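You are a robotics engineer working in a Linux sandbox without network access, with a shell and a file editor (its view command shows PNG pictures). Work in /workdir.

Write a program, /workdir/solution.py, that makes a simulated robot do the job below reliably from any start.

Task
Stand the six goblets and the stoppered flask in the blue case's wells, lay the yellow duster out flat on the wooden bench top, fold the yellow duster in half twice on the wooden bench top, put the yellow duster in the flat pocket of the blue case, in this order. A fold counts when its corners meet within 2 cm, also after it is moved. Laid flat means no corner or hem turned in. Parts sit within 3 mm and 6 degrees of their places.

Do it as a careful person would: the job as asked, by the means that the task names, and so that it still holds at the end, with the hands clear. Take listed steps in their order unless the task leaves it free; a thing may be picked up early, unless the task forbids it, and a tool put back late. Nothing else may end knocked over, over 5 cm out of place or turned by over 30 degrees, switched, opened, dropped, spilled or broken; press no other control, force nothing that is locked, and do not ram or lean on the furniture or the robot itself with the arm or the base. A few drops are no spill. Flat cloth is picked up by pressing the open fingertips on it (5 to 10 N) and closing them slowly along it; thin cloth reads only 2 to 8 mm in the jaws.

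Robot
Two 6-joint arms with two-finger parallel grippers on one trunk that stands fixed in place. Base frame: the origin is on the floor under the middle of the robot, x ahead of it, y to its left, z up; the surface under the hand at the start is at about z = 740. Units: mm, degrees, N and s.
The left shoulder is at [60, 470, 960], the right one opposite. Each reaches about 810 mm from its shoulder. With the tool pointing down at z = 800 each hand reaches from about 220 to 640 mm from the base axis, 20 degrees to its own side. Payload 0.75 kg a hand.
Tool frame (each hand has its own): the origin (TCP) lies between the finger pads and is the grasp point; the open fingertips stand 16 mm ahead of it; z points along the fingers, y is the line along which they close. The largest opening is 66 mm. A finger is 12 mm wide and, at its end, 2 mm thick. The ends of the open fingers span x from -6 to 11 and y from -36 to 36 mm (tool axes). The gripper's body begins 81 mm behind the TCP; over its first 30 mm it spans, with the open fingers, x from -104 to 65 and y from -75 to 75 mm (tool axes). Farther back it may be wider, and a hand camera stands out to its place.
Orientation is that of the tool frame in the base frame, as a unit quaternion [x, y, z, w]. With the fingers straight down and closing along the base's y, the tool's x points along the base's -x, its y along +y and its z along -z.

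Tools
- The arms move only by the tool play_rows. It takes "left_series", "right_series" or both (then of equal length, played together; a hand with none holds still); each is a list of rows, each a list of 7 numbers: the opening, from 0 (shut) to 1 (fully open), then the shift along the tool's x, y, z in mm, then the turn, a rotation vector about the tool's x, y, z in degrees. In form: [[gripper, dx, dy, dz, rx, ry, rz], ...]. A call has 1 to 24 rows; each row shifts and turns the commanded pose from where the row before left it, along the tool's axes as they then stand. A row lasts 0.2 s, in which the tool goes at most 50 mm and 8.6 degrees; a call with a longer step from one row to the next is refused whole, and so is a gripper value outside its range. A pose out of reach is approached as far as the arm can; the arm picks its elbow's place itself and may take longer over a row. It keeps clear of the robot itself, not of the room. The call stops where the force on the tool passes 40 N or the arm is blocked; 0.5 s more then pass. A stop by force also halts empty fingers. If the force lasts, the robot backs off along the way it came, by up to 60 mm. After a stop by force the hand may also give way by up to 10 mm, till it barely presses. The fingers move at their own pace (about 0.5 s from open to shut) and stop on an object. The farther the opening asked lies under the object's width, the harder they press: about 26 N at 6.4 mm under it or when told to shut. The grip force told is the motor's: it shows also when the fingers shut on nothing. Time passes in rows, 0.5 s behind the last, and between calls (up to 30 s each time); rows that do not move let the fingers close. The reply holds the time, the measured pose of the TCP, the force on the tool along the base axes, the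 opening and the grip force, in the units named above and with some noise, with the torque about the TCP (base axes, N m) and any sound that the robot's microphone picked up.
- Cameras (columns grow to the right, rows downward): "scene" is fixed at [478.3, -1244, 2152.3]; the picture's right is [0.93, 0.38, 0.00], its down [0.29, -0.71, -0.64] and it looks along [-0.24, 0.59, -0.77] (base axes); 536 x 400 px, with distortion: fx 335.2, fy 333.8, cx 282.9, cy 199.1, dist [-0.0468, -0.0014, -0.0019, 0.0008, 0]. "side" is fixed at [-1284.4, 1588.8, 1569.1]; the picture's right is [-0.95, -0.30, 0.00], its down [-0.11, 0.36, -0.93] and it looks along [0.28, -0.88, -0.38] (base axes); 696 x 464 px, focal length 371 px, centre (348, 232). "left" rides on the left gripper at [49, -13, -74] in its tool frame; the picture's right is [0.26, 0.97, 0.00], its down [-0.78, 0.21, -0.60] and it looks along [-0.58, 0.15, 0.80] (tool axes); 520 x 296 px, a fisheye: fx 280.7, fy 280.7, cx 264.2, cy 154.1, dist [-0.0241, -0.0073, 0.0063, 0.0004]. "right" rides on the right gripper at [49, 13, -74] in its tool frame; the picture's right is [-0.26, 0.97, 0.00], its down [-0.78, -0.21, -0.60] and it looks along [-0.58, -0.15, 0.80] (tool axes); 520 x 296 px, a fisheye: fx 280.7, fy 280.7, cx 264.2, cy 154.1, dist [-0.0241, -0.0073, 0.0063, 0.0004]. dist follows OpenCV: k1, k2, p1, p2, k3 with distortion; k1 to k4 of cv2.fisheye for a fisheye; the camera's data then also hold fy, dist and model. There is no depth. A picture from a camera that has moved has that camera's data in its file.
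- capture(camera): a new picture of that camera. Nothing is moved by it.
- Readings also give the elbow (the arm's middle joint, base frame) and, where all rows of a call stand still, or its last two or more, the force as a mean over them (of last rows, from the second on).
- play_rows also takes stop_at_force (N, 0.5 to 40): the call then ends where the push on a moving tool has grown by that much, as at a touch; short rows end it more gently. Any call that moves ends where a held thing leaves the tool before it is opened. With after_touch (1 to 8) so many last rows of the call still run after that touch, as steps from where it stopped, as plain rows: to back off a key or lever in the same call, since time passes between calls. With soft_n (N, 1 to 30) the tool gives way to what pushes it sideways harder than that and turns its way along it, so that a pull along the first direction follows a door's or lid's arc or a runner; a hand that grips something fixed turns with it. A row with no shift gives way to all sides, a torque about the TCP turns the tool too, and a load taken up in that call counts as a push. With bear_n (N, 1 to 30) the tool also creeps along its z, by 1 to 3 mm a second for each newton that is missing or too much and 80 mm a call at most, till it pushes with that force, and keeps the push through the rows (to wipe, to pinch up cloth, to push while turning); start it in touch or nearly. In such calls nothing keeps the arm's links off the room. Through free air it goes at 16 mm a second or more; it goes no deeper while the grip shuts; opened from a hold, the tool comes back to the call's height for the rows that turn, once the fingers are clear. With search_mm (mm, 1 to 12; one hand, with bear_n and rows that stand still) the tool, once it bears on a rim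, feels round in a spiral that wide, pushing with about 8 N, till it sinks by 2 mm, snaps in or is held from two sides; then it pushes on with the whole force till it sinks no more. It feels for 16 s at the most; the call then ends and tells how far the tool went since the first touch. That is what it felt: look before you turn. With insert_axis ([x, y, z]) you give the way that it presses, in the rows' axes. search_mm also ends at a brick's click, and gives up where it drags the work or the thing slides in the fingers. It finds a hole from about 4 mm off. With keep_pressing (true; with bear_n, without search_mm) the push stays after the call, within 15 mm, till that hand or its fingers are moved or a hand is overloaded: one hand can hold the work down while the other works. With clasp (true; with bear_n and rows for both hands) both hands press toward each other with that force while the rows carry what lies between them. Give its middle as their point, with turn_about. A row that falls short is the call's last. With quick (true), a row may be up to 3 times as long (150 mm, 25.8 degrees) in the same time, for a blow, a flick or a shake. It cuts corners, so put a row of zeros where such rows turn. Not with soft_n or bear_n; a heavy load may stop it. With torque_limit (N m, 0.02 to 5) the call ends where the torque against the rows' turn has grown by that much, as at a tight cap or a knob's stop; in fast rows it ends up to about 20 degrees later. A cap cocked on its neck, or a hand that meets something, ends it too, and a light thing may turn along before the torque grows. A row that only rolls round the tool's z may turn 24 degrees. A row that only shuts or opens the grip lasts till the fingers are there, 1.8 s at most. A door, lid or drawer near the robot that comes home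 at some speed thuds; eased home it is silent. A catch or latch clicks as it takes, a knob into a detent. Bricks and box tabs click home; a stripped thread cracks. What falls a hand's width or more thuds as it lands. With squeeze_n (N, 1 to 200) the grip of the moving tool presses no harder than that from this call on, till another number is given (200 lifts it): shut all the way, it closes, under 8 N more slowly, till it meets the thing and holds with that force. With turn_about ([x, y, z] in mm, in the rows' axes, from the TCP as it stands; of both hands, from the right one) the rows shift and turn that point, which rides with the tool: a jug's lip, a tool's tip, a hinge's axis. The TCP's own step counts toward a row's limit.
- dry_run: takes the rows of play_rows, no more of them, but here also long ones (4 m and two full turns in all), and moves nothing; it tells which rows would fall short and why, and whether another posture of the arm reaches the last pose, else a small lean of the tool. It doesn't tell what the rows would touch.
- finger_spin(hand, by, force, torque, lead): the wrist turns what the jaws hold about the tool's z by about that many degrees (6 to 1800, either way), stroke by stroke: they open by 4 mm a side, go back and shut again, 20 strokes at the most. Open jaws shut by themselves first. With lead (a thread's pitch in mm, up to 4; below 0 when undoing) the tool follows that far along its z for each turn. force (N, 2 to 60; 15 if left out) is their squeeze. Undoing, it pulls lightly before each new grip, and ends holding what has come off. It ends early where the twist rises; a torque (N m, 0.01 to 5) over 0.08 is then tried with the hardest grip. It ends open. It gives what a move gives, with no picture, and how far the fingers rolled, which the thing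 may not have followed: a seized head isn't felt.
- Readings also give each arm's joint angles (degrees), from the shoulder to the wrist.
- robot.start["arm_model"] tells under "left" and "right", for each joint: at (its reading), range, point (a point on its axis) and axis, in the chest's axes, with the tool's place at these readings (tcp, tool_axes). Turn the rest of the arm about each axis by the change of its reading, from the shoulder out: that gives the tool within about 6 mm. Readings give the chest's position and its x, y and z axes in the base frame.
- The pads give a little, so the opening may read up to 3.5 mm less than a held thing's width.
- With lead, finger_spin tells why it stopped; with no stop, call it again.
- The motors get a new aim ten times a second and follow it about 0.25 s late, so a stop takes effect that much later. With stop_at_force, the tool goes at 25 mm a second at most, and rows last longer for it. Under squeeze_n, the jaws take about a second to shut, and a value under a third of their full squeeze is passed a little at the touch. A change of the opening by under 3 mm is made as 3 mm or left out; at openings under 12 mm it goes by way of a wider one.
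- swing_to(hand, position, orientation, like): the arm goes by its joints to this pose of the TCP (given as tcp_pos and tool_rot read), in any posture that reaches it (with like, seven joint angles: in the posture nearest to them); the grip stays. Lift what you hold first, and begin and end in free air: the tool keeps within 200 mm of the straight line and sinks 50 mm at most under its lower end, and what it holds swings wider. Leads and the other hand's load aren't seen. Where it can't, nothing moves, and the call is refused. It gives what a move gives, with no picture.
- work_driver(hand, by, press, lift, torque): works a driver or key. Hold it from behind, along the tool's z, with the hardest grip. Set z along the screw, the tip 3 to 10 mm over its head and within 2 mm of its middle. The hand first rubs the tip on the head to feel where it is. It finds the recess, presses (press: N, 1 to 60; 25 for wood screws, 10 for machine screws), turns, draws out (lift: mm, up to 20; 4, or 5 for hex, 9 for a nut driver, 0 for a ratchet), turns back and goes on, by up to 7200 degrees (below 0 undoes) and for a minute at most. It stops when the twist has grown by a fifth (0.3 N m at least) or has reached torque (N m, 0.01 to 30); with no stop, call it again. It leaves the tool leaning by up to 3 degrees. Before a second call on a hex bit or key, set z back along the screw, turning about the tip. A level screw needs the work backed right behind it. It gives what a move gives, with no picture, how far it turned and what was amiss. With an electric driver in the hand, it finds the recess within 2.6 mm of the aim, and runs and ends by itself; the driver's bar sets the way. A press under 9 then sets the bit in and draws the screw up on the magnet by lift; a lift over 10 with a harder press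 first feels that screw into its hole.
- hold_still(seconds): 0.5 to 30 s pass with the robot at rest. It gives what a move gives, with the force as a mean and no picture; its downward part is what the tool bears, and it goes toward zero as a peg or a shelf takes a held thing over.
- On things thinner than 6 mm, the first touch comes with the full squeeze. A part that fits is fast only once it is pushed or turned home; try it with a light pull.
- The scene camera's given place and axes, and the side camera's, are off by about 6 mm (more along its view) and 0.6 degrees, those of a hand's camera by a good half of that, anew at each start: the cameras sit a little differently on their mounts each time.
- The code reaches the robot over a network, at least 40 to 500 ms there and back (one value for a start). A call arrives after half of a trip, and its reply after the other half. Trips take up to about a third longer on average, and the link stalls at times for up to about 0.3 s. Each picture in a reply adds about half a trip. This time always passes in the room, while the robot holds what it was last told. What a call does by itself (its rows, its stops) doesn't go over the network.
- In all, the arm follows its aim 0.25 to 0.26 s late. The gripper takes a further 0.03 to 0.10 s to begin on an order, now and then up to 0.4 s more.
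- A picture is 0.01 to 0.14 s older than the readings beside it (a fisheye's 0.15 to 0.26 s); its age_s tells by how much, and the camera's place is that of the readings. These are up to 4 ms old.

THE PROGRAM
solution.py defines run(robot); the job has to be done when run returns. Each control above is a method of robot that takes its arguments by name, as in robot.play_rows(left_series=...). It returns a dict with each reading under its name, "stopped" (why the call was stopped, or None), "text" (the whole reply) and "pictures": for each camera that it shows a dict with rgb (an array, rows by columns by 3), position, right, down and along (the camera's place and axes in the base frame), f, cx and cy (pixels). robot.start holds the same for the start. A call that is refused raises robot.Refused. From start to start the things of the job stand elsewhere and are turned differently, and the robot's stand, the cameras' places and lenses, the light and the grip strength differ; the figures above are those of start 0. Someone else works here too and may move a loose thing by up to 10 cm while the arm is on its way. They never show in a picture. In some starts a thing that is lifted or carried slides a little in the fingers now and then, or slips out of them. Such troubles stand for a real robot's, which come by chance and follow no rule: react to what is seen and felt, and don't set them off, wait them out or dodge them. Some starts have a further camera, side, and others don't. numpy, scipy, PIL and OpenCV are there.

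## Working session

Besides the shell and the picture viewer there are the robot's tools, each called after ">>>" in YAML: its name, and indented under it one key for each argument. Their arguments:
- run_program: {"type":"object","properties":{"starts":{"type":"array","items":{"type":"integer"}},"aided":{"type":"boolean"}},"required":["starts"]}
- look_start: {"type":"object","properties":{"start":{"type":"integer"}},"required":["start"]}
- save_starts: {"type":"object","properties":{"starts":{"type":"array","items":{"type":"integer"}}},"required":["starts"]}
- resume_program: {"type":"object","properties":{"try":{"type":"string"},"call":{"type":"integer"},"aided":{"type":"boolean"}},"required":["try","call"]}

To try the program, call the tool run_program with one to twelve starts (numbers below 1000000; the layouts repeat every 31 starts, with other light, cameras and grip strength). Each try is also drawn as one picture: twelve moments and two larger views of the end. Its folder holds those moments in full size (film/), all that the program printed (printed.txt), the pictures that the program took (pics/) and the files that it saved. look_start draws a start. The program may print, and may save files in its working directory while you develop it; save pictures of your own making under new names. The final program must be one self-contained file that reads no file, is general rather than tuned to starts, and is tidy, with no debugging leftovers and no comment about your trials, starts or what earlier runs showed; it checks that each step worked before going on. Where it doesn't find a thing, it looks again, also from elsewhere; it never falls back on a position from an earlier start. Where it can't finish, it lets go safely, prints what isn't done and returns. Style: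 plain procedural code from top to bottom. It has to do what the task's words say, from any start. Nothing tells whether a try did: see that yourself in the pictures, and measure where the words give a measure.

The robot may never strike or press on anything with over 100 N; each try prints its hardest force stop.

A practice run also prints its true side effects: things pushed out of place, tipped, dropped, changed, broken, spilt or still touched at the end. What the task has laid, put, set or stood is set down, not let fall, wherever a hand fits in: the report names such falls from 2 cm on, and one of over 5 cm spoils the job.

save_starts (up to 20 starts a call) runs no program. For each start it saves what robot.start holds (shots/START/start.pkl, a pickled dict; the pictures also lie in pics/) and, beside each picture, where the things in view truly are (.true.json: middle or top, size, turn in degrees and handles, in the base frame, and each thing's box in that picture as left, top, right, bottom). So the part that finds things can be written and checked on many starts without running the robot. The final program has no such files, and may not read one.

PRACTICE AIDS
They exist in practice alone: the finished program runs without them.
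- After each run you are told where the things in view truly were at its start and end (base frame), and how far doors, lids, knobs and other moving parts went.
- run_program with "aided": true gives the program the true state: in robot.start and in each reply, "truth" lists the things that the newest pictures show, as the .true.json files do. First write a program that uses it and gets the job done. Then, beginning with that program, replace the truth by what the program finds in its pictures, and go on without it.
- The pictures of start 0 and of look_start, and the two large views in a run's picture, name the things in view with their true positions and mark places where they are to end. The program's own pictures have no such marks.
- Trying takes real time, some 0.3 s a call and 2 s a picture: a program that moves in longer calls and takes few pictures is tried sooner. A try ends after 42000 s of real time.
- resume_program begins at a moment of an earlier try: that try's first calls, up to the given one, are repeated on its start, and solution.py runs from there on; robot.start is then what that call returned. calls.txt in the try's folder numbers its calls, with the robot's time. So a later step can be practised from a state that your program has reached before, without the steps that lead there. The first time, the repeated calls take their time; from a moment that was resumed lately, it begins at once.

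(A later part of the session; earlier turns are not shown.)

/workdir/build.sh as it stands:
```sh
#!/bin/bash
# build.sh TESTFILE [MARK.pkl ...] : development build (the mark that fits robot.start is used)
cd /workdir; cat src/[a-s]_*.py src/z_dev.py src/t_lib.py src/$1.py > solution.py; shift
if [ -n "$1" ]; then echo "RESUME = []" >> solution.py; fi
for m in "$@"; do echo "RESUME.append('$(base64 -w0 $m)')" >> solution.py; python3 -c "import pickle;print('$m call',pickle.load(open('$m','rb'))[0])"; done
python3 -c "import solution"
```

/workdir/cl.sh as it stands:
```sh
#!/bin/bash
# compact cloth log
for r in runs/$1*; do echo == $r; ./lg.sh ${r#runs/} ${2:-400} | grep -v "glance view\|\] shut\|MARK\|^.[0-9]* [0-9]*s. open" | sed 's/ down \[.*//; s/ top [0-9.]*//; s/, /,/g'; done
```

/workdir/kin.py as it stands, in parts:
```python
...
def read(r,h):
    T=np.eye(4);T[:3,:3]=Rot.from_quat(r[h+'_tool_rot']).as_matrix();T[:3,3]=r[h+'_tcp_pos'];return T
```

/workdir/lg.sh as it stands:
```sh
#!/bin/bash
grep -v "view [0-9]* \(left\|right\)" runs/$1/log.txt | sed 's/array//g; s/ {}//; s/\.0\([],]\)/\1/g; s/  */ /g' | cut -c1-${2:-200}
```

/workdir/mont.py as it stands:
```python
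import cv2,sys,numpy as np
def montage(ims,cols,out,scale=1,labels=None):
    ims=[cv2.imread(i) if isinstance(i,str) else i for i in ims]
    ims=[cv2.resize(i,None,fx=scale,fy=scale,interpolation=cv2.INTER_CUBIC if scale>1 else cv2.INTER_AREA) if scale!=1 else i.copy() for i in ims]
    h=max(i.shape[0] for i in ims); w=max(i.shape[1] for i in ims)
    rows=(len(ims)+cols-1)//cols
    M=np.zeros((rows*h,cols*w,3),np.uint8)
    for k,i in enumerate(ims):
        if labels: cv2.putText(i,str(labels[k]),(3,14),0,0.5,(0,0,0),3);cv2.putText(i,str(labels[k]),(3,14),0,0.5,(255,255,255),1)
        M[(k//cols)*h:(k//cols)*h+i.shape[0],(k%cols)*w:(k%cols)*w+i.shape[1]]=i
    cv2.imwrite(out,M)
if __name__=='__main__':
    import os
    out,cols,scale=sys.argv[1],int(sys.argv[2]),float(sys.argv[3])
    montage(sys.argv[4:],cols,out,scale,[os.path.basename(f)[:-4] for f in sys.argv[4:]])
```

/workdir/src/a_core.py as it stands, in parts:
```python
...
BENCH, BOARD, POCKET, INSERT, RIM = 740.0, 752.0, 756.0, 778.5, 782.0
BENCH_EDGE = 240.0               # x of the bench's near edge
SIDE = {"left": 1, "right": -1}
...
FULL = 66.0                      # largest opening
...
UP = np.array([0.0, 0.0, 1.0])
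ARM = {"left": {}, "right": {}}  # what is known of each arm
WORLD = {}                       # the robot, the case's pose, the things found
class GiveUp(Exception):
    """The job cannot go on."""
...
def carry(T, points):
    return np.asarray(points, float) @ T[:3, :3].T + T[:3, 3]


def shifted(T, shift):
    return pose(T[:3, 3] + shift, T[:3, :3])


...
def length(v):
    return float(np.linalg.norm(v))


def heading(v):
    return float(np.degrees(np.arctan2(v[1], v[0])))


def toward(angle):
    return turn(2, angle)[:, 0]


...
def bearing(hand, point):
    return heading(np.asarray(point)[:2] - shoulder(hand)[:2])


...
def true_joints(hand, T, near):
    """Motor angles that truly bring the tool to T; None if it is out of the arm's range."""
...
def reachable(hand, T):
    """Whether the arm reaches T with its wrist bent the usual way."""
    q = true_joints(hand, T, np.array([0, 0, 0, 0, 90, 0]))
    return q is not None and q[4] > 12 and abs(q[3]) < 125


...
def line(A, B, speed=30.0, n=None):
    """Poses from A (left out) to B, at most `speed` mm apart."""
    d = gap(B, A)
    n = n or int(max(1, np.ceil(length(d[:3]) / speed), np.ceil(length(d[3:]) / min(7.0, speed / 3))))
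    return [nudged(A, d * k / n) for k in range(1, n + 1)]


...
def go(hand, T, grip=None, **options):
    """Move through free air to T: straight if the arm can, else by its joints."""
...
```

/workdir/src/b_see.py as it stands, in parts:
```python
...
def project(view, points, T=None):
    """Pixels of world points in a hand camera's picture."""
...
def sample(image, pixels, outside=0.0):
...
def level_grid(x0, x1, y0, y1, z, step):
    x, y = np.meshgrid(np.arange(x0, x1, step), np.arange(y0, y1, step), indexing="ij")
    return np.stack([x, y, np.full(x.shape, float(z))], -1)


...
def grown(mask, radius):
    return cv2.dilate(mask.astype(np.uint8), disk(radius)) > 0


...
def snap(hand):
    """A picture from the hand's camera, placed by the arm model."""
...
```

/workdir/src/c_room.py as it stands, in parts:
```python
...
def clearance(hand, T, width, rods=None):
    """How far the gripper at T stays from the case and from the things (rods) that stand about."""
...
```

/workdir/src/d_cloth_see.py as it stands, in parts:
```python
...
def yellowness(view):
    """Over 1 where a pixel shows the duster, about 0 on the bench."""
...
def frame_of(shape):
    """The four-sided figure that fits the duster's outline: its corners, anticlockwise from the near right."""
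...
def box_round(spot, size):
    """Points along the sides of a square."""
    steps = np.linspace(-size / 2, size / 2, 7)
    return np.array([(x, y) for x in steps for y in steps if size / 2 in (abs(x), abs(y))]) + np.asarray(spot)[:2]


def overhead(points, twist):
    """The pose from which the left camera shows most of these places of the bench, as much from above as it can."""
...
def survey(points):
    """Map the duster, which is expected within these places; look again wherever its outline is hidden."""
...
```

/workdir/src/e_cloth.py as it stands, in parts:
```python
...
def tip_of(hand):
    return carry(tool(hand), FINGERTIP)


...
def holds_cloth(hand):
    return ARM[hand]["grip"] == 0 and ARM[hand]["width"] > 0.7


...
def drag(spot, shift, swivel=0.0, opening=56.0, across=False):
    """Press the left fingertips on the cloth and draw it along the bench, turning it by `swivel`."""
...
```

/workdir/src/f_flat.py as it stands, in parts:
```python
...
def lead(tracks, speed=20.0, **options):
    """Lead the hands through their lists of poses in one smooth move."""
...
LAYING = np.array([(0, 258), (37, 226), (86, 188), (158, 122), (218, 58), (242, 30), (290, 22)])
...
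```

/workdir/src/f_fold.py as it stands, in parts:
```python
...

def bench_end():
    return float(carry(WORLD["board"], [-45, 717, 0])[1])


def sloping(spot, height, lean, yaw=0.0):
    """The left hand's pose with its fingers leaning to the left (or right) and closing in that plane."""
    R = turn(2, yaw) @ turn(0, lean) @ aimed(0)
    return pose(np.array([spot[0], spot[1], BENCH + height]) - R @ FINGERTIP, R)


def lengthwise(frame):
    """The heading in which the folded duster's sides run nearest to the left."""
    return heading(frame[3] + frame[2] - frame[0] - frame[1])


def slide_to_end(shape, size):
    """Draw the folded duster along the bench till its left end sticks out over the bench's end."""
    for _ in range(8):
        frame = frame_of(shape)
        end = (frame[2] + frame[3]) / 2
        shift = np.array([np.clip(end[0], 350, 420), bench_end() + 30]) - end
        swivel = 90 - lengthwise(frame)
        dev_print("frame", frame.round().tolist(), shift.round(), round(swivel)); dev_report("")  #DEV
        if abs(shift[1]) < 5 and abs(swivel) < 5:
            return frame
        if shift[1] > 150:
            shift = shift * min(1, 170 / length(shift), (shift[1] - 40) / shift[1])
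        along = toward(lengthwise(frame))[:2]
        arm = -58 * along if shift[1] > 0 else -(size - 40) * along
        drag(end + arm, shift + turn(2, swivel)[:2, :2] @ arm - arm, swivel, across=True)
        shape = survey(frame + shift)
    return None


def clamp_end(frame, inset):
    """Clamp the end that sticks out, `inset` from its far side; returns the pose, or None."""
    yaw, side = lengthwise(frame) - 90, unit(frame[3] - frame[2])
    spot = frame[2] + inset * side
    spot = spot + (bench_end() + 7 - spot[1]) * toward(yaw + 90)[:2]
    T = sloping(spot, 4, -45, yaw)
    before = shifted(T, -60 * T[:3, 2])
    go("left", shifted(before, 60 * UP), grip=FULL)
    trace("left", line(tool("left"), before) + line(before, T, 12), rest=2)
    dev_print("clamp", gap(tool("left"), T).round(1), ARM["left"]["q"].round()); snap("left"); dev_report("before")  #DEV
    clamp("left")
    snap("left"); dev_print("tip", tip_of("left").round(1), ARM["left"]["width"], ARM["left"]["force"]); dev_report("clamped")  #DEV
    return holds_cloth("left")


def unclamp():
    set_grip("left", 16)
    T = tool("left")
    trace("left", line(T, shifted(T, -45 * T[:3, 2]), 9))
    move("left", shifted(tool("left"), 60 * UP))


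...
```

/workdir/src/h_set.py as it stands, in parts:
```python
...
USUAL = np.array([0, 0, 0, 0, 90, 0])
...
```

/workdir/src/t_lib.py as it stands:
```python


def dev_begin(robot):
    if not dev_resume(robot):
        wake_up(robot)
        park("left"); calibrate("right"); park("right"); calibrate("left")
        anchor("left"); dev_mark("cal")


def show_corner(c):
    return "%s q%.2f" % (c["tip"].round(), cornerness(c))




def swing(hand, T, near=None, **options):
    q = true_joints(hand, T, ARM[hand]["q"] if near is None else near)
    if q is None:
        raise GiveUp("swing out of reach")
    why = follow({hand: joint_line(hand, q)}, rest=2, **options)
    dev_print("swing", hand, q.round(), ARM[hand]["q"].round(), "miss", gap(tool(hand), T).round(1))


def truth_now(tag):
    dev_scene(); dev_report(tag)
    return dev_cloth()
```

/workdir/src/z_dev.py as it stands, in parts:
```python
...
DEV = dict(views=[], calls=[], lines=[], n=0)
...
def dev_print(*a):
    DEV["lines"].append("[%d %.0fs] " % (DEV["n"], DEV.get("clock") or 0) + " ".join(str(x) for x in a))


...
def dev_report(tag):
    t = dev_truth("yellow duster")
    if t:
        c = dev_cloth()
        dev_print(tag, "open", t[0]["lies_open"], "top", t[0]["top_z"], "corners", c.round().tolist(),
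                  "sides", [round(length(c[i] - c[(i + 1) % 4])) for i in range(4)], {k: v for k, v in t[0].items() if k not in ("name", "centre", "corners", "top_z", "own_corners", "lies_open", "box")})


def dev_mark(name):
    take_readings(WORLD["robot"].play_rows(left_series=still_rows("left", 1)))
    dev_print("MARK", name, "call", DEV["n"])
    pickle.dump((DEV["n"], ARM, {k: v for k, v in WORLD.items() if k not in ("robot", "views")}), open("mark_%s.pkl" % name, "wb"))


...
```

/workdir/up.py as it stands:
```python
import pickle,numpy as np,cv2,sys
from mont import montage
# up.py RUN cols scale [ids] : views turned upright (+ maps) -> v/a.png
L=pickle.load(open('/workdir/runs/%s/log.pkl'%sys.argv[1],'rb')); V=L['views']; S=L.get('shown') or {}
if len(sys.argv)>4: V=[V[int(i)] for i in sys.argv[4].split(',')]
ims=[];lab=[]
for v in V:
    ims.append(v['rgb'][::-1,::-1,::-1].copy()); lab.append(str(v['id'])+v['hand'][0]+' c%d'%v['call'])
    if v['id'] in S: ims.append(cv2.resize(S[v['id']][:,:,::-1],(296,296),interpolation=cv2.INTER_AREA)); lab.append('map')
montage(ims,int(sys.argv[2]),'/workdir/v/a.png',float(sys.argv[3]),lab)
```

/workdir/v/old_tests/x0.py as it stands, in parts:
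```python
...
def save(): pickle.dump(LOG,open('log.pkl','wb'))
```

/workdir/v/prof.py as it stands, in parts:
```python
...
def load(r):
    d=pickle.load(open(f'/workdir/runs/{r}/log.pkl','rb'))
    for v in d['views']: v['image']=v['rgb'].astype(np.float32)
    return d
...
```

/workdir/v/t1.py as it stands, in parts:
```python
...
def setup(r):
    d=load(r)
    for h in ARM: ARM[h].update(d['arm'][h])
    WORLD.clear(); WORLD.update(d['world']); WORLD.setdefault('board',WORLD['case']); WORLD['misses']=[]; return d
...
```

```bash
cd /workdir && ./cl.sh 055 | cut -c1-200 | tail -22; python3 -c "
from PIL import Image
im=Image.open('runs/055_start0/pics/252_left.png'); im.resize((1040,592),Image.LANCZOS).save('v/a.png')"
```

```text
[172 339s] frame [[287,40],[432,40],[413,334],[280,315]] [ 3. 313.] -2
[175 350s] drag [349. 266.] [ -1. 170.] -2 miss [ 8.6 -7.5 -0.8 -0.4 -2. 0.2] [ 6.1 -5.2 12. ]
[176 351s] then [ 8. -0.6 0.1 -0.7 -3.3 0. ] [ 5.9 -3.9 8.3]
[182 360s] map view 2 n 2 area 39849.0 open 0.51
[182 360s] frame [[274,213],[415,202],[422,492],[286,496]] [ 0. 143.] 2
[185 370s] drag [352. 436.] [ 2. 143.] 2 miss [ 4.3 0.2 -1.6 -0.1 -0.4 -0.1] [-6.5 -3.1 4.7]
[190 379s] map view 3 n 1 area 40115.0 open 0.51
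[190 379s] frame [[273,355],[416,342],[426,634],[290,636]] [0. 2.] 3
[193 387s] clamp [ 0.3 1.4 -0.9 0.3 -0.2 -0. ] [-41. 45. 96. 33. 75. -65.]
[194 387s] before open 0.51 corners [[400,347,743],[418,617,741],[415,632,737],[404,358,745]] sides [270,16,275,11]
[196 389s] tip [373. 614. 744.5] 2.2 [0.2 0.8 4.4]
[196 389s] clamped open 0.5 corners [[400,347,743],[418,617,742],[413,631,746],[404,358,745]] sides [270,15,273,11]
[199 394s] tip [368.9 490.2 853.8]
[199 394s] arc open 0.3 corners [[400,351,743],[413,479,855],[410,480,867],[405,361,745]] sides [170,12,171,10]
[201 397s] tip [363.1 393.7 814.1]
[201 397s] arc open 0.25 corners [[401,352,743],[407,379,807],[404,374,819],[405,361,745]] sides [70,13,75,10]
[203 399s] tip [361.2 366.6 748.7]
[203 399s] arc open 0.25 corners [[401,352,741],[408,358,745],[399,341,751],[406,361,741]] sides [10,20,23,10]
[208 408s] map view 9 n 1 area 20446.0 open 0.25
[208 408s] folded open 0.25 corners [[400,350,741],[409,359,745],[401,339,750],[405,360,741]] sides [13,22,22,10]
[208 408s] frame [[271,359],[411,336],[424,486],[280,493]]
[209 409s] real time 176
```

View /workdir/v/a.png

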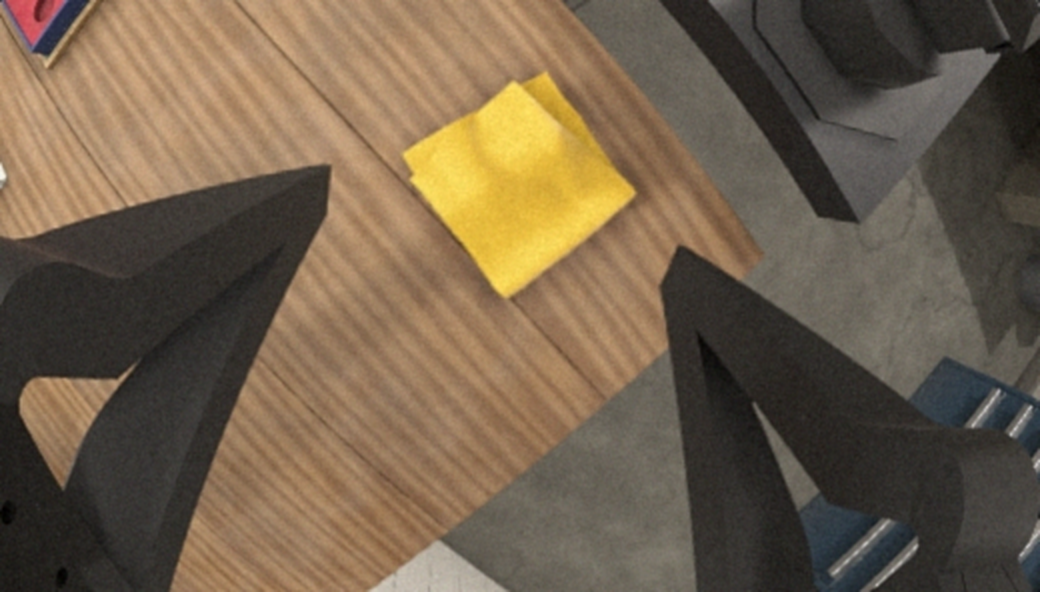

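```bash
cd /workdir && ls shots/3 && cat > v/ends.py <<'E'
import pickle, numpy as np, cv2, json, glob
ims=[]
for s in range(31):
    st=pickle.load(open(f'shots/{s}/start.pkl','rb')); p=st['pictures']['scene']
    R=np.array([p['right'],p['down'],p['along']]); 
    c=(np.array([400,680,740])-p['position'])@R.T
    u,v=int(p['f']*c[0]/c[2]+p['cx']),int(p['f']*c[1]/c[2]+p['cy'])
    im=cv2.copyMakeBorder(p['rgb'],80,80,80,80,0)[v+80-45:v+80+45,u+80-65:u+80+65]
    im=cv2.resize(im,None,fx=1.4,fy=1.4,interpolation=cv2.INTER_CUBIC); cv2.putText(im,str(s),(2,12),0,0.45,(255,0,0),1); ims.append(im)
while len(ims)%7: ims.append(ims[0]*0)
cv2.imwrite('v/a.png',np.vstack([np.hstack(ims[i:i+7]) for i in range(0,len(ims),7)])[...,::-1])
E
python3 v/ends.py
```

```text
pics
start.pkl
```

View /workdir/v/a.png

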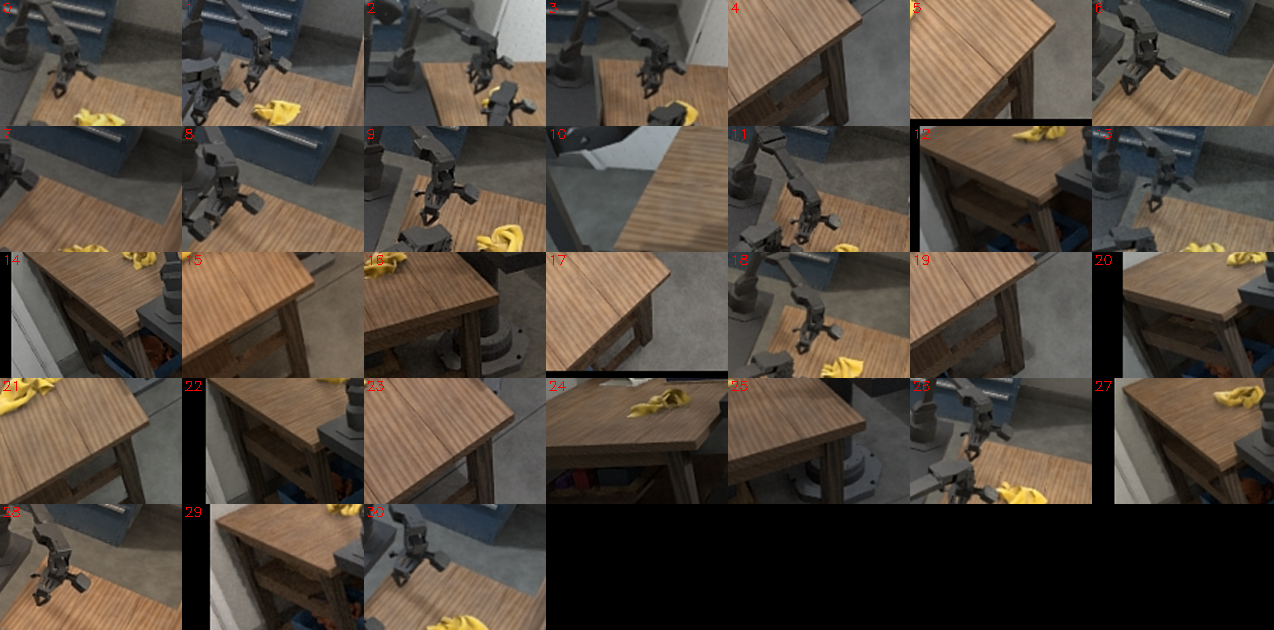

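```bash
cd /workdir && cat v/t1.py | head -30; sed -n 140,340p src/b_see.py
```

```text
from prof import *
import solution as S, glob
def setup(r):
    d=load(r)
    for h in ARM: ARM[h].update(d['arm'][h])
    WORLD.clear(); WORLD.update(d['world']); WORLD.setdefault('board',WORLD['case']); WORLD['misses']=[]; return d
def draw(v,things,s=1):
    im=cv2.resize(v['rgb'][:,:,::-1],None,fx=s,fy=s,interpolation=cv2.INTER_CUBIC).copy()
    for t in things:
        _,at,n,g=edges_in_view(v,t['kind'],t['T'])
        for p,k in zip(at,g): cv2.circle(im,tuple(np.rint((p+.5)*s-.5).astype(int)),0 if s<2 else 1,(255,0,0) if k else (255,255,0),-1)
    return im
KIND={'small goblet':'goblet','engraved flask':'flask','flask stopper':'stopper'}
if __name__=="__main__":
  for r in sorted(glob.glob('/workdir/runs/031*')):
    r=r.split('/')[-1]; d=setup(r); V=[v for v in d['views'] if v.get('tag')=='survey']
    DEV['lines'].clear(); t0=time.time()
    th=find_standing(V); dt=time.time()-t0
    out=[]
    for t in d['extra']:
        if t.get('late') and not t['tilt'] and 'stop' not in t['name']:
            c=[x for x in th if x['kind']==KIND[t['name']] and length((x['T'][:3,3]-t['centre'])[:2])<10]
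            out.append("%s %.2f"%((c[0]['T'][:2,3]-t['centre'][:2]).round(1),c[0]['share']) if c else 'MISS')
    print(r,len(th),'%.1fs'%dt,out); print('    rejected',sorted([float(l.split()[-1]) for l in DEV['lines'] if float(l.split()[-1])<=.36])[::-1][:6])
    at = project(view, points, T)
    along = unit(project(view, points + tangents, T) - at)
    n = np.stack([-along[:, 1], along[:, 0]], 1)
    return at, n * np.sign(((project(view, points + normals, T) - at) * n).sum(1))[:, None]


def profiles(image, at, n, offsets):
    """The picture along lines across an edge."""
    along = np.stack([n[:, 1], -n[:, 0]], 1)[:, None]
    pixels = at[:, None] + offsets[None, :, None] * n[:, None]
    return sum(sample(image, pixels + k * along) for k in (-1, 0, 1)) / 3


def best_steps(slope, merit, offsets):
    """For each profile the place of its best peak of slope, and that peak's merit."""
    peak = np.zeros(slope.shape, bool)
    peak[:, 1:-1] = (slope[:, 1:-1] >= slope[:, :-2]) & (slope[:, 1:-1] > slope[:, 2:])
    merit = np.where(peak, merit, 0)
    rows, j = np.arange(len(slope)), np.clip(merit.argmax(1), 1, len(offsets) - 2)
    a, b, c = slope[rows, j - 1], slope[rows, j], slope[rows, j + 1]
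    return offsets[j] + 0.25 * (a - c) / np.minimum(a - 2 * b + c, -1e-6), merit[rows, j]


def inside(view, pixels, margin=3):
    rows, columns = view["rgb"].shape[:2]
    return np.all((pixels > margin) & (pixels < np.array([columns, rows]) - 1 - margin), -1)


def find_case_edges(view, T, reach):
    """Look for the case's edges within `reach` pixels of where a camera at T (case frame) sees them."""
    points, tangents, normals, inner, outer = case_edges(T[:3, 3], view.get("board", False))
    at, n = edge_normals(view, T, points, tangents, normals)
    use = inside(view, at)
    if "hidden" in view:
        use &= sample(np.float32(view["hidden"]), at) == 0
    points, at, n, inner, outer = points[use], at[use], n[use], inner[use], outer[use]
    if not len(points):
        return points, at, n
    offsets = np.arange(-reach - 2, reach + 2.1, 0.5)
    colours = profiles(view["image"], at, n, offsets)
    slope = 2 * gaussian_filter1d((colours * unit(outer - inner)[:, None]).sum(-1), 1.3, axis=1, order=1)[:, 4:-4]
    wrong = 0
    for seen, shade in ((colours[:, :-8], inner), (colours[:, 8:], outer)):
        thin = (shade == SHADES["rim"]).all(1) | (shade == SHADES["trim"]).all(1)
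        off = np.linalg.norm(chroma(seen) - chroma(shade)[:, None], axis=-1)
        wrong = np.maximum(wrong, np.where(thin, 0.4, 1.0)[:, None] * off / 0.15)
    shift, merit = best_steps(slope, slope * np.exp(-wrong ** 2) * (wrong < 1), offsets[4:-4])
    good = merit > 2.5
    return points[good], (at + shift[:, None] * n)[good], n[good]


def pixel_slopes(view, T, points, n):
    """How far edge points move along their normals for each nudge of the camera."""
    at = project(view, points, T)
    return np.stack([((project(view, points, nudged(T, 0.01 * e)) - at) * n).sum(1) / 0.01 for e in np.eye(6)], 1)


def track_case(view, guess, doubt):
    """The camera's pose from the case's edges, starting at `guess`; with its weight and the edges that fit."""
    to_case, prior = inverse(WORLD["case"]), np.linalg.inv(doubt)
    spread = 5 * np.sqrt(np.trace(doubt[3:, 3:])) + 1.2 * np.sqrt(np.trace(doubt[:3, :3]))
    T, H, fits = guess, np.zeros((6, 6)), 0
    for reach in [r for r in (22, 14, 8) if r < 3 * spread] + [5, 3, 2]:
        points, found, n = find_case_edges(view, to_case @ T, reach)
        if len(points) < 15:
            return guess, np.zeros((6, 6)), 0
        points, scale = carry(WORLD["case"], points), max(0.4, reach / 6)
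        J = pixel_slopes(view, T, points, n)
        for _ in range(5):
            miss = ((found - project(view, points, T)) * n).sum(1)
            w = 1 / (1 + (miss / scale) ** 2) / (1.5 * scale) ** 2
            H = J.T @ (w[:, None] * J)
            T = nudged(T, np.linalg.solve(H + prior, J.T @ (w * miss) + prior @ gap(guess, T)))
        fits = int((np.abs(miss) < 0.5).sum())
        if reach == 2 and fits < 0.55 * len(points):
            fits = 0
    return T, H, fits


def match_case(view):
    """Rough pose of the case as this picture shows it, or None."""
    step = 5.0
    grid = level_grid(100, 850, -600, 600, 770, step)
    r, g, b = np.moveaxis(sample(view["image"], project(view, grid)), -1, 0)
    lit = np.maximum(np.maximum(r, g), b) > 95
    red = np.where((r > 1.7 * g) & (r > 1.4 * b) & (b > 0.9 * g) & lit, 1.0, -0.7 * lit).astype(np.float32)
    green = ((g > 1.25 * r) & (g > 1.05 * b) & (g > 50)).astype(np.float32)
    patch, best = level_grid(-330, 331, -330, 331, 0, step), (0, None)
    for yaw in range(-180, 180, 4):
        x, y, _ = np.moveaxis(patch @ turn(2, yaw), -1, 0)
        lining = (np.abs(x) < 151) & (np.abs(y) < 96)
        border = (np.abs(x) < 185) & (np.abs(y) < 130) & ~lining
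        felt = (np.abs(x) < 159) & (y < -100) & (y > -287)
        score = sum(cv2.filter2D(layer, -1, kernel.astype(np.float32), borderType=cv2.BORDER_CONSTANT)
                    for layer, kernel in ((red, lining), (-np.maximum(red, 0), border), (0.5 * green, felt)))
        at = np.unravel_index(score.argmax(), score.shape)
        if score[at] > best[0]:
            best = (score[at], pose([*grid[at][:2], 0], turn(2, yaw)))
    return best[1] if best[0] > 1200 else None


POSE_NOISE = np.diag(np.array([0.6, 0.6, 0.7, 0.12, 0.12, 0.12]) ** 2)


def fix_view(view, guess=None):
    """Correct a picture's pose by the case, if it shows, and learn the arm's errors from it."""
    hand = view["hand"]
    C, J = camera_model(hand, view["q"])
    T, H, fits = track_case(view, C if guess is None else guess, J @ ARM[hand]["doubt"] @ J.T + 3 * POSE_NOISE)
    view.update(T=C, fixed=fits >= (40 if len(ARM[hand]["sightings"]) > 3 else 120))
    if view["fixed"]:
        view["T"] = T
        if fits >= 90:
            weight = np.linalg.inv(np.linalg.inv(H + 1e-6 * np.eye(6)) + POSE_NOISE)
            ARM[hand]["sightings"] = (ARM[hand]["sightings"] + [(view["q"], T, weight)])
            fit_errors(hand)
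    dev_print("view", view.get("id"), hand, "fits", fits, "off", gap(T, C).round(1))  #DEV
    return view


def follow_case(view, spread):
    """Correct a picture's pose by the case, which may have shifted by about `spread`; returns the edges that fit."""
    C, case = view["T"], WORLD["case"]
    J = np.eye(6)[:, [0, 1, 5]]
    J[:3, 2] = np.radians(np.cross(UP, C[:3, 3] - case[:3, 3]))
    free = np.diag([1, 1, 0.05]) * spread ** 2
    doubt = POSE_NOISE + J @ free @ J.T
    T, _, fits = track_case(view, C, doubt)
    if fits >= 25:
        x, y, yaw = -free @ J.T @ np.linalg.solve(doubt, gap(T, C))
        WORLD["case"] = nudged(case, np.array([x, y, 0, 0, 0, yaw]))
        view["T"] = WORLD["case"] @ inverse(case) @ T
    dev_print("case", view.get("id"), "fits", fits, "moved", gap(WORLD["case"], WORLD["board"])[[0, 1, 5]].round(1), "camera", gap(view["T"], C).round(1)); view["case"] = WORLD["case"]  #DEV
    return fits


def look(hand):
    return fix_view(snap(hand))


def viewing_pose(hand, target, yaw, tilt, distance):
    """The tool's pose that shows `target` in the open upper middle of its camera's picture."""
    R = aimed(yaw, tilt)
    sight = R @ unit([-0.40, 0.10 * SIDE[hand], 0.91])
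    return pose(np.asarray(target) - distance * sight - R @ ARM[hand]["mount"][:3, 3], R)


def park(hand):
    go(hand, pose([300, 430 * SIDE[hand], 1010], aimed(0)))


def recentre(hand):
    """Move the case, and all seen by it, so that this arm's base stands where it is told."""
    arm = ARM[hand]
    level = np.array([1, 1, 0, 0, 0, 0]) * arm["errors"][:6]
    level[5] = arm["errors"][5] - SIDE[hand] * arm["errors"][6]
    back = inverse(base_error(hand, level))
    WORLD["case"] = back @ WORLD["case"]
    arm["sightings"] = [(q, back @ T, weight) for q, T, weight in arm["sightings"]]
    arm["errors"][[0, 1, 5, 6]] = 0
    fit_errors(hand)


def calibrate(hand):
    """Find the case and look at it from several sides, to learn how this arm's readings are off."""
    for y in (0, 150, -150, 300, -300):
        spot = [450, y, RIM] if "case" not in WORLD else carry(WORLD["case"], [0, y / 3, RIM])
        T = viewing_pose(hand, spot, bearing(hand, spot) * 0.6, 10, 340)
        if not reachable(hand, T):
            continue
        go(hand, T, grip=FULL, rest=1)
        view = snap(hand)
        view["board"] = True
        seen = match_case(view)
        if seen is None:
            continue
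        known = "case" in WORLD
        WORLD.setdefault("case", seen)
        if fix_view(view, WORLD["case"] @ inverse(seen) @ view["T"])["fixed"]:
            break
        if not known:
            del WORLD["case"]
    else:
        raise GiveUp("the blue case was not found")
    middle, views = carry(WORLD["case"], [20, -20, RIM]), [view]
    for swing, tilt, distance in ((-30, 10, 300), (-55, -5, 260), (-10, 30, 260), (25, 25, 330),
                                  (60, 5, 280), (15, -8, 230), (-5, 5, 360)):
        for more in (0, 8, 16, 24, 32):
            T = viewing_pose(hand, middle, bearing(hand, middle) - SIDE[hand] * swing, tilt + more, distance)
            if T[2, 3] > 915 and reachable(hand, T):
                go(hand, T, rest=1)
                views.append(snap(hand))
                views[-1]["board"] = True
                fix_view(views[-1])
                break
    if len(ARM[hand]["sightings"]) < 4:
        raise GiveUp("the %s camera does not make out the case" % hand)
    ARM[hand].update(fingers=finger_mask(views), lens={key: view[key] for key in ("f", "fy", "cx", "cy", "dist")})
    if not ARM[OTHER[hand]]["sightings"]:
        recentre(hand)
        WORLD["board"] = WORLD["case"]
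```

```bash
cd /workdir && cat > src/f_pack.py <<'E'


# ---------------------------------------------------------------- into the pocket

POCKET_MIDDLE = np.array([-60.5, 0.0, POCKET])       # in the case's frame

# As LAYING, for the duster folded twice and clamped at one side.
SQUARE_LAYING = np.array([(0, 118), (16, 100), (48, 72), (84, 42), (106, 18), (116, 8)])


def over_pocket(y, height, lean):
    """The left hand's pose over the pocket's middle line."""
    spot = carry(WORLD["case"], POCKET_MIDDLE + (0, y, 0))
    return sloping(spot, POCKET - BENCH + height, lean, heading(WORLD["case"][:3, 0]))


def carry_to_pocket():
    """Lift the clamped square, and lay it in the pocket from the right to the left."""
    tip = tip_of("left")[:2]
    lead({"left": [sloping(tip - (0, 10), 60, -30), sloping(tip - (0, 50), 150, -10), sloping(tip - (0, 110), 210, 0)]}, speed=14)
    truth_now("lifted"); snap("left")  #DEV
    lead({"left": [over_pocket(-70, 190, -16)]}, speed=22, rest=5)
    truth_now("over"); snap("left"); dev_mark("over")  #DEV
    lead({"left": [over_pocket(ahead - 70, height, -16 - ahead / 12) for ahead, height in SQUARE_LAYING]}, speed=12, rest=1)
    truth_now("laid"); snap("left")  #DEV
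    unclamp()
E
cat > src/t_pack.py <<'E'

def main(robot):
    dev_begin(robot)
    if not holds_cloth("left"):
        shape = survey(box_round((350, 420), 190))
        frame = frame_of(shape)
        drag(frame.mean(0), np.array([20.0, 50.0]), 90 + 90 - lengthwise(frame), across=True)
        shape = survey(box_round(frame.mean(0) + (20, 50), 190)); dev_report("turned")
        frame = slide_to_end(shape, 140)
        if frame is None: return
        WORLD["frame"] = frame; dev_mark("atend2")
        if not clamp_end(frame, length(frame[2] - frame[3]) / 2): return
        dev_mark("clamped2")
    carry_to_pocket()
    shape = survey(box_round(carry(WORLD["case"], POCKET_MIDDLE), 200)); dev_report("packed")
    dev_print("frame", frame_of(shape).round().tolist(), carry(WORLD["case"], POCKET_MIDDLE).round()); dev_mark("packed")
E
./build.sh t_pack runs/055_start0/mark_fold2.pkl && cd v && cat > r9.py <<'E'
from t1 import *
import sys
for run,dy in (("055_start0",0),("049_start5",0)):
    d=setup(run)
    print(run, WORLD["case"][:2,3].round())
    for ahead,h in [(0,190)]+list(SQUARE_LAYING):
        T=over_pocket(ahead-70,h,-16-ahead/12)
        q=true_joints("left",T,USUAL)
        print(ahead,h,None if q is None else q.round(), round(clearance("left",T,16,[]),1))
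    T2=shifted(T,-45*T[:3,2]); print(reachable("left",T2), reachable("left",shifted(T2,60*UP)))
    for v in d["views"]:
        if v["hand"]=="left" and v["T"][2,3]>950:
            im=v["rgb"].astype(np.float32); v["image"]=im
            r,_,b=np.moveaxis(im+8,-1,0)
            warmth=np.where(ARM["left"]["fingers"]|grown(yellowness(v)>0.6,3),np.nan,np.log(r/b)).astype(np.float32)
            grid=level_grid(270,560,400,850,BENCH,1.0)
            w=sample(warmth,project(v,grid),np.nan)
            step=cv2.blur(w[:,:-8]-w[:,8:],(5,1))
            ok=np.isfinite(step).sum(0)>40
            prof=np.where(ok,np.ma.median(np.ma.masked_invalid(step),axis=0).filled(0),0)
            print(v["id"],v["T"][:3,3].round(),404+prof.argmax(),prof.max().round(2),np.sort(prof[np.abs(np.arange(len(prof))-prof.argmax())>15])[-1].round(2),"board says",round(bench_end(),1))
E
python3 r9.py
```

```text
runs/055_start0/mark_fold2.pkl call 209
055_start0 [ 438. -109.]
0 190 None 165.1
0 118 None 95.9
16 100 None 83.5
48 72 None 68.6
84 42 [56. 61. 39. 15. 59. 50.] 38.1
106 18 [54. 56. 55. 19. 48. 44.] 13.8
116 8 [54. 55. 60. 21. 44. 41.] 3.7
True True
0 [ 354.  239. 1320.] 615 0.22 0.01 board says 607.2
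1 [ 351.  331. 1021.] 617 0.27 0.01 board says 607.2
2 [ 305.  256. 1199.] 514 0.01 0.01 board says 607.2
3 [ 395.  501. 1078.] 619 0.32 0.03 board says 607.2
9 [ 381.  389. 1196.] 618 0.28 0.01 board says 607.2
049_start5 [442. -14.]
0 190 None 165.1
0 118 None 95.9
16 100 [54. 55. 39. 13. 72. 54.] 83.5
48 72 [52. 47. 61. 17. 58. 47.] 68.6
84 42 [48. 42. 77. 24. 46. 37.] 38.1
106 18 [46. 41. 84. 30. 40. 29.] 13.8
116 8 [45. 41. 87. 33. 37. 24.] 3.7
True True
0 [ 455.  274. 1313.] 701 0.09 0.01 board says 702.2
1 [ 294.  383. 1292.] 713 0.24 0.01 board says 702.2
2 [ 270.  435. 1285.] 714 0.26 0.01 board says 702.2
3 [ 262.  406. 1292.] 713 0.25 0.01 board says 702.2
```

```bash
cd /workdir/v && cat > r10.py <<'E'
from t1 import *
d=setup("055_start0"); ims=[]
for k in (3,9):
    v=d["views"][k]
    G=level_grid(180,480,420,720,BENCH,0.6)[::-1,::-1]
    im=sample(v["rgb"].astype(np.float32),project(v,G)).astype(np.uint8).copy()
    P=lambda x,y:(int((720-y)/0.6),int((480-x)/0.6))
    for y in (607,617): cv2.line(im,P(470,y),P(440,y),(255,0,0),1)
    for x in (223,233,240): cv2.line(im,P(x,560),P(x,530),(255,0,0),1)
    ims.append(im)
cv2.imwrite("a.png",np.hstack(ims)[...,::-1])
print([t for t in d["calls"][-2][4] or [] if "bench" in t["name"]], WORLD["true_case"], WORLD["board"][:2,3])
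E
python3 r10.py; python3 -c "
import json;print([t for t in json.load(open('/workdir/shots/0/pics/'+[f for f in __import__('os').listdir('/workdir/shots/0/pics') if 'scene.true' in f][0])) if 'bench' in t['name']])"
```

```text
[{'name': 'wooden bench top', 'top': [630.0, 10.0, 740.0], 'size': [1180.0, 780.0], 'yaw': 90.0}] [ 445. -117.    0.] [ 438.2 -108.9]Traceback (most recent call last):
  File "<string>", line 2, in <module>
    import json;print([t for t in json.load(open('/workdir/shots/0/pics/'+[f for f in __import__('os').listdir('/workdir/shots/0/pics') if 'scene.true' in f][0])) if 'bench' in t['name']])
                                                                                                                                                                                 ~^^^^^^^^
TypeError: string indices must be integers, not 'str'
```

View /workdir/v/a.png

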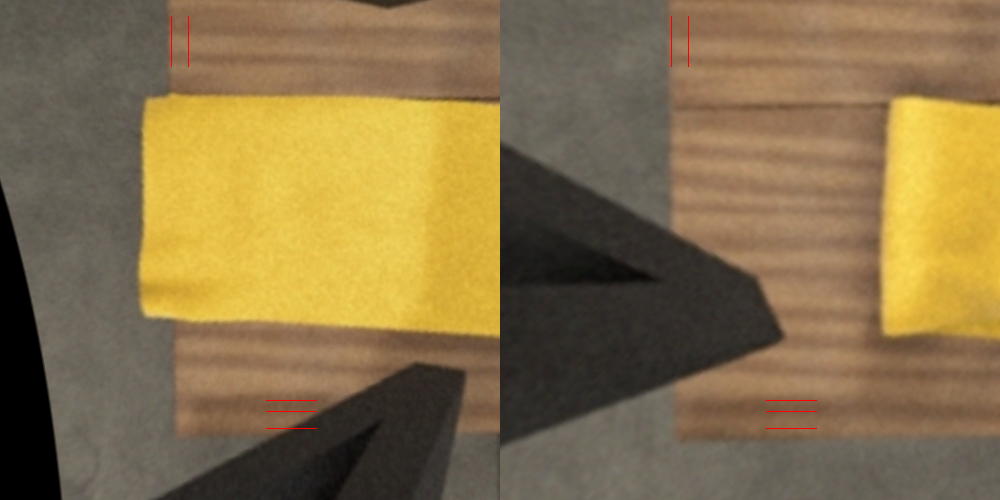

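```bash
cd /workdir && python3 - <<'E'
import re
p='src/f_pack.py'; s=open(p).read()
s=s.replace('''def over_pocket(y, height, lean):
    """The left hand's pose over the pocket's middle line."""
    spot = carry(WORLD["case"], POCKET_MIDDLE + (0, y, 0))
    return sloping(spot, POCKET - BENCH + height, lean, heading(WORLD["case"][:3, 0]))
''','''def over_pocket(y, height):
    """The left hand's pose over the pocket's middle line, leaning as far as the reach needs."""
    spot = carry(WORLD["case"], POCKET_MIDDLE + (0, y, 0))
    for lean in range(20, 80, 2):
        T = sloping(spot, POCKET - BENCH + height, -lean, heading(WORLD["case"][:3, 0]))
        if reachable("left", shifted(T, 10 * toward(bearing("left", spot)))):
            return T
    return None
''')
s=s.replace("over_pocket(-70, 190, -16)","over_pocket(-60, 175)").replace("over_pocket(ahead - 70, height, -16 - ahead / 12)","over_pocket(ahead - 68, height)")
s=s.replace("sloping(tip - (0, 50), 150, -10), sloping(tip - (0, 110), 210, 0)]","sloping(tip - (0, 50), 150, -20), sloping(tip - (0, 110), 200, -20)]")
open(p,'w').write(s)
p='src/f_fold.py'; s=open(p).read()
s=s.replace('''def bench_end():
    return float(carry(WORLD["board"], [-45, 717, 0])[1])
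''','''def bench_end():
    """How far to the left the bench reaches: there the colour of its wood ends."""
    for y in (520, 620, 420) if "bench end" not in WORLD else ():
        go("left", overhead(box_round((420, y), 300), 90), grip=FULL, rest=2)
        view = snap("left")
        r, _, b = np.moveaxis(view["image"] + 8, -1, 0)
        warmth = np.where(ARM["left"]["fingers"] | grown(yellowness(view) > 0.6, 3), np.nan, np.log(r / b))
        warmth = sample(warmth.astype(np.float32), project(view, level_grid(280, 520, y - 150, y + 250, BENCH, 1.0)), np.nan)
        steps = np.ma.masked_invalid(cv2.blur(warmth[:, :-8] - warmth[:, 8:], (5, 1)))
        step = np.where(steps.count(0) > 60, np.ma.median(steps, 0).filled(0), 0)
        dev_print("bench end", y - 146 + step.argmax(), step.max(), view["T"][:3, 3].round(), "board says", carry(WORLD["board"], [-45, 727, 0])[1])  #DEV
        if step.max() > 0.1 and steps.count(0)[max(step.argmax() - 6, 0):step.argmax() + 7].min() > 60:
            WORLD["bench end"] = y - 146.0 + step.argmax()
            break
    if "bench end" not in WORLD:
        raise GiveUp("the bench's left end was not found")
    return WORLD["bench end"]
''')
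s=s.replace("bench_end() + 30]","bench_end() + 27]").replace("(bench_end() + 7 - spot[1])","(bench_end() + 2 - spot[1])")
open(p,'w').write(s)
p='src/a_core.py'; s=open(p).read()
s=s.replace("BENCH_EDGE = 240.0 ","BENCH_EDGE = 232.0 ")
open(p,'w').write(s)
E
./build.sh t_pack runs/055_start0/mark_fold2.pkl && cd v && cat > r9.py <<'E'
from t1 import *
for run,dy in (("055_start0",0),("049_start5",0)):
    d=setup(run)
    for y,h in [(-60,175)]+[(a-68,h) for a,h in SQUARE_LAYING]:
        T=over_pocket(y,h)
        q=true_joints("left",T,USUAL)
        print(y,h,round(np.degrees(np.arccos(-T[2,2]))),None if q is None else q.round(), round(clearance("left",T,16,[]),1))
    T2=shifted(T,-45*T[:3,2]); print(reachable("left",T2), reachable("left",shifted(T2,60*UP)))
    for tip in (np.array([380,619.]),np.array([380,715.])):
        print([true_joints("left",T,USUAL).round() for T in [sloping(tip,4,-45),sloping(tip - (0, 10), 60, -30), sloping(tip - (0, 50), 150, -20), sloping(tip - (0, 110), 200, -20)]])
E
python3 r9.py
```

```text
runs/055_start0/mark_fold2.pkl call 209
-60 175 52 [55. 54. 41. 39. 44. 37.] 147.3
-68 118 52 [56. 59. 41. 43. 39. 32.] 90.8
-52 100 46 [56. 59. 42. 36. 42. 37.] 84.0
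-20 72 36 [56. 58. 44. 26. 48. 42.] 66.1
16 42 24 [56. 60. 43. 16. 57. 49.] 37.9
38 18 20 [55. 59. 48. 14. 56. 48.] 14.6
48 8 20 [55. 58. 53. 15. 53. 47.] 4.6
True True
[array([-42.,  45.,  95.,  34.,  74., -63.]), array([-36.,  29., 106.,  27.,  66., -53.]), array([-27.,  11., 110.,  20.,  69., -37.]), array([-18.,   2., 110.,  21.,  74., -27.])]
[array([-50.,  55.,  74.,  29.,  88., -62.]), array([-45.,  38.,  88.,  22.,  76., -57.]), array([-38.,  19.,  97.,  17.,  76., -46.]), array([-31.,  10., 101.,  18.,  80., -38.])]
-60 175 26 [53. 46. 43. 19. 70. 52.] 151.5
-68 118 24 [53. 51. 44. 18. 66. 51.] 95.5
-52 100 20 [53. 51. 46. 15. 67. 52.] 84.8
-20 72 20 [51. 46. 62. 17. 57. 47.] 68.6
16 42 20 [49. 43. 74. 20. 49. 41.] 38.6
38 18 20 [47. 42. 80. 22. 44. 37.] 14.6
48 8 20 [47. 42. 83. 23. 42. 34.] 4.6
True True
[array([-43.,  46.,  94.,  35.,  77., -60.]), array([-37.,  29., 104.,  28.,  68., -50.]), array([-28.,  11., 109.,  21.,  71., -35.]), array([-20.,   3., 110.,  22.,  76., -24.])]
[array([-51.,  56.,  71.,  29.,  91., -58.]), array([-46.,  38.,  86.,  23.,  79., -53.]), array([-40.,  20.,  96.,  18.,  79., -43.]), array([-33.,  10., 100.,  20.,  82., -36.])]
```

>>> resume_program:
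  try: "055_start0"
  call: 209
  aided: true

```text
start 0: the program ran to its end; ended at 504 s after 46 calls; force stops 0; side effects: none; picture: runs/057_start0/film.png
truly, at the start (base frame, mm): small goblet middle [298.0, -294.0, 782.0], turned -166.0 degrees; small goblet middle [320.0, -360.0, 782.0], turned -90.0 degrees; small goblet middle [403.0, -401.0, 782.0], turned -44.0 degrees; small goblet middle [371.0, -333.0, 782.0], turned 104.0 degrees; small goblet middle [476.0, -309.0, 782.0], turned 21.0 degrees; small goblet middle [460.0, -360.0, 782.0], turned -90.0 degrees; engraved flask middle [555.0, -275.0, 805.0], turned -90.0 degrees; flask stopper middle [586.0, -402.0, 771.0], turned -147.0 degrees; yellow duster middle [487.0, 283.0, 756.0], its own corners [[417.0, 275.0, 741.0], [419.0, 335.0, 764.0], [610.0, 336.0, 741.0], [460.0, 209.0, 745.0]], 25% lying open; wooden bench top top [630.0, 10.0, 740.0], turned 90.0 degrees; flat pocket of the blue case top [384.0, -117.0, 756.0], turned 90.0 degrees; goblet set board middle [445.0, -210.0, 753.0], turned -90.0 degrees; blue presentation case middle [445.0, -117.0, 767.0], turned -90.0 degrees; goblet set leaflet middle [797.0, -202.0, 873.0], turned -97.0 degrees
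truly, at the end (base frame, mm): small goblet middle [298.0, -294.0, 782.0], turned -166.0 degrees; small goblet middle [320.0, -360.0, 782.0], turned -90.0 degrees; small goblet middle [403.0, -401.0, 782.0], turned -44.0 degrees; small goblet middle [371.0, -333.0, 782.0], turned 104.0 degrees; small goblet middle [476.0, -309.0, 782.0], turned 21.0 degrees; small goblet middle [460.0, -360.0, 782.0], turned -90.0 degrees; engraved flask middle [555.0, -275.0, 805.0], turned -90.0 degrees; flask stopper middle [586.0, -402.0, 771.0], turned -147.0 degrees; yellow duster middle [375.0, -115.0, 770.0], its own corners [[426.0, -64.0, 758.0], [428.0, -47.0, 763.0], [449.0, -57.0, 761.0], [421.0, -63.0, 759.0]], 23% lying open; wooden bench top top [630.0, 10.0, 740.0], turned 90.0 degrees; flat pocket of the blue case top [384.0, -117.0, 756.0], turned 90.0 degrees; blue presentation case middle [445.0, -117.0, 767.0], turned -90.0 degrees; goblet set board middle [445.0, -210.0, 753.0], turned -90.0 degrees
```

```bash
cd /workdir && ./cl.sh 057 | cut -c1-200; python3 up.py 057_start0 3 0.8 2>&1 | tail -3
```

```text
== runs/057_start0
[211 410s] map view 0 n 1 area 20362.0 open 0.25
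[214 420s] drag [348. 419.] [20. 50.] 94 miss [ 1.9 -4.3 -0.4 0. -0.3 0.1] [-7.7 -1.1 5.7]
[218 427s] map view 1 n 1 area 20263.0 open 0.26
[218 427s] turned open 0.26 corners [[433,518,741],[421,531,744],[444,518,749],[423,524,741]] sides [17,26,22,11]
[220 431s] bench end 616 0.2544806 [ 266. 495. 1299.] board says 617.193208698744
[220 431s] frame [[297,395],[428,386],[453,527],[303,539]] [ 0. 110.] 6
[223 442s] drag [372. 475.] [ 6. 110.] 6 miss [ 1.5 -2. -0.8 0.1 -0.3 -0.5] [-7.1 -4.4 6.2]
[229 453s] map view 4 n 3 area 20101.0 open 0.26
[229 453s] frame [[315,495],[446,500],[455,641],[305,637]] [0. 4.] 0
[232 461s] clamp [ 0.1 0.5 0.2 0.4 0. -0. ] [-41. 45. 96. 34. 74. -63.]
[233 461s] before open 0.26 corners [[436,632,739],[422,643,738],[447,634,746],[426,636,738]] sides [17,27,23,11]
[235 465s] tip [380.5 616. 744.9] 3.5 [0.6 1. 4.8]
[235 465s] clamped open 0.25 corners [[435,630,743],[420,642,755],[447,629,752],[425,633,746]] sides [22,29,23,11]
[238 470s] lifted open 0.11 corners [[429,533,939],[422,527,958],[444,530,943],[422,531,946]] sides [21,27,22,10]
[242 479s] over open 0.14 corners [[422,-136,914],[422,-142,930],[442,-142,916],[420,-142,917]] sides [17,24,22,7]
[246 486s] laid open 0.21 corners [[418,-57,758],[421,-45,785],[444,-54,776],[407,-51,759]] sides [30,26,41,13]
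[254 502s] map view 10 n 1 area 18659.0 open 0.23
[254 502s] packed open 0.23 corners [[418,-56,758],[420,-39,763],[441,-49,761],[413,-55,759]] sides [18,23,29,5]
[254 502s] frame [[307,-200],[429,-195],[442,-50],[308,-52]] [ 378. -110. 756.]
[255 504s] real time 285
```

```bash
cd /workdir && python3 - <<'E'
import pickle, numpy as np, cv2
d=pickle.load(open('runs/057_start0/log.pkl','rb'))
V=d['views']; print([(v['id'],v['call']) for v in V])
ims=[V[k]['rgb'] for k in (5,6,7,8,9,10)]
cv2.imwrite('v/a.png',np.vstack([np.hstack(ims[:2]),np.hstack(ims[2:4]),np.hstack(ims[4:])])[...,::-1])
E
```

```text
[(0, 211), (1, 218), (2, 220), (3, 227), (4, 229), (5, 233), (6, 235), (7, 239), (8, 243), (9, 247), (10, 254)]
```

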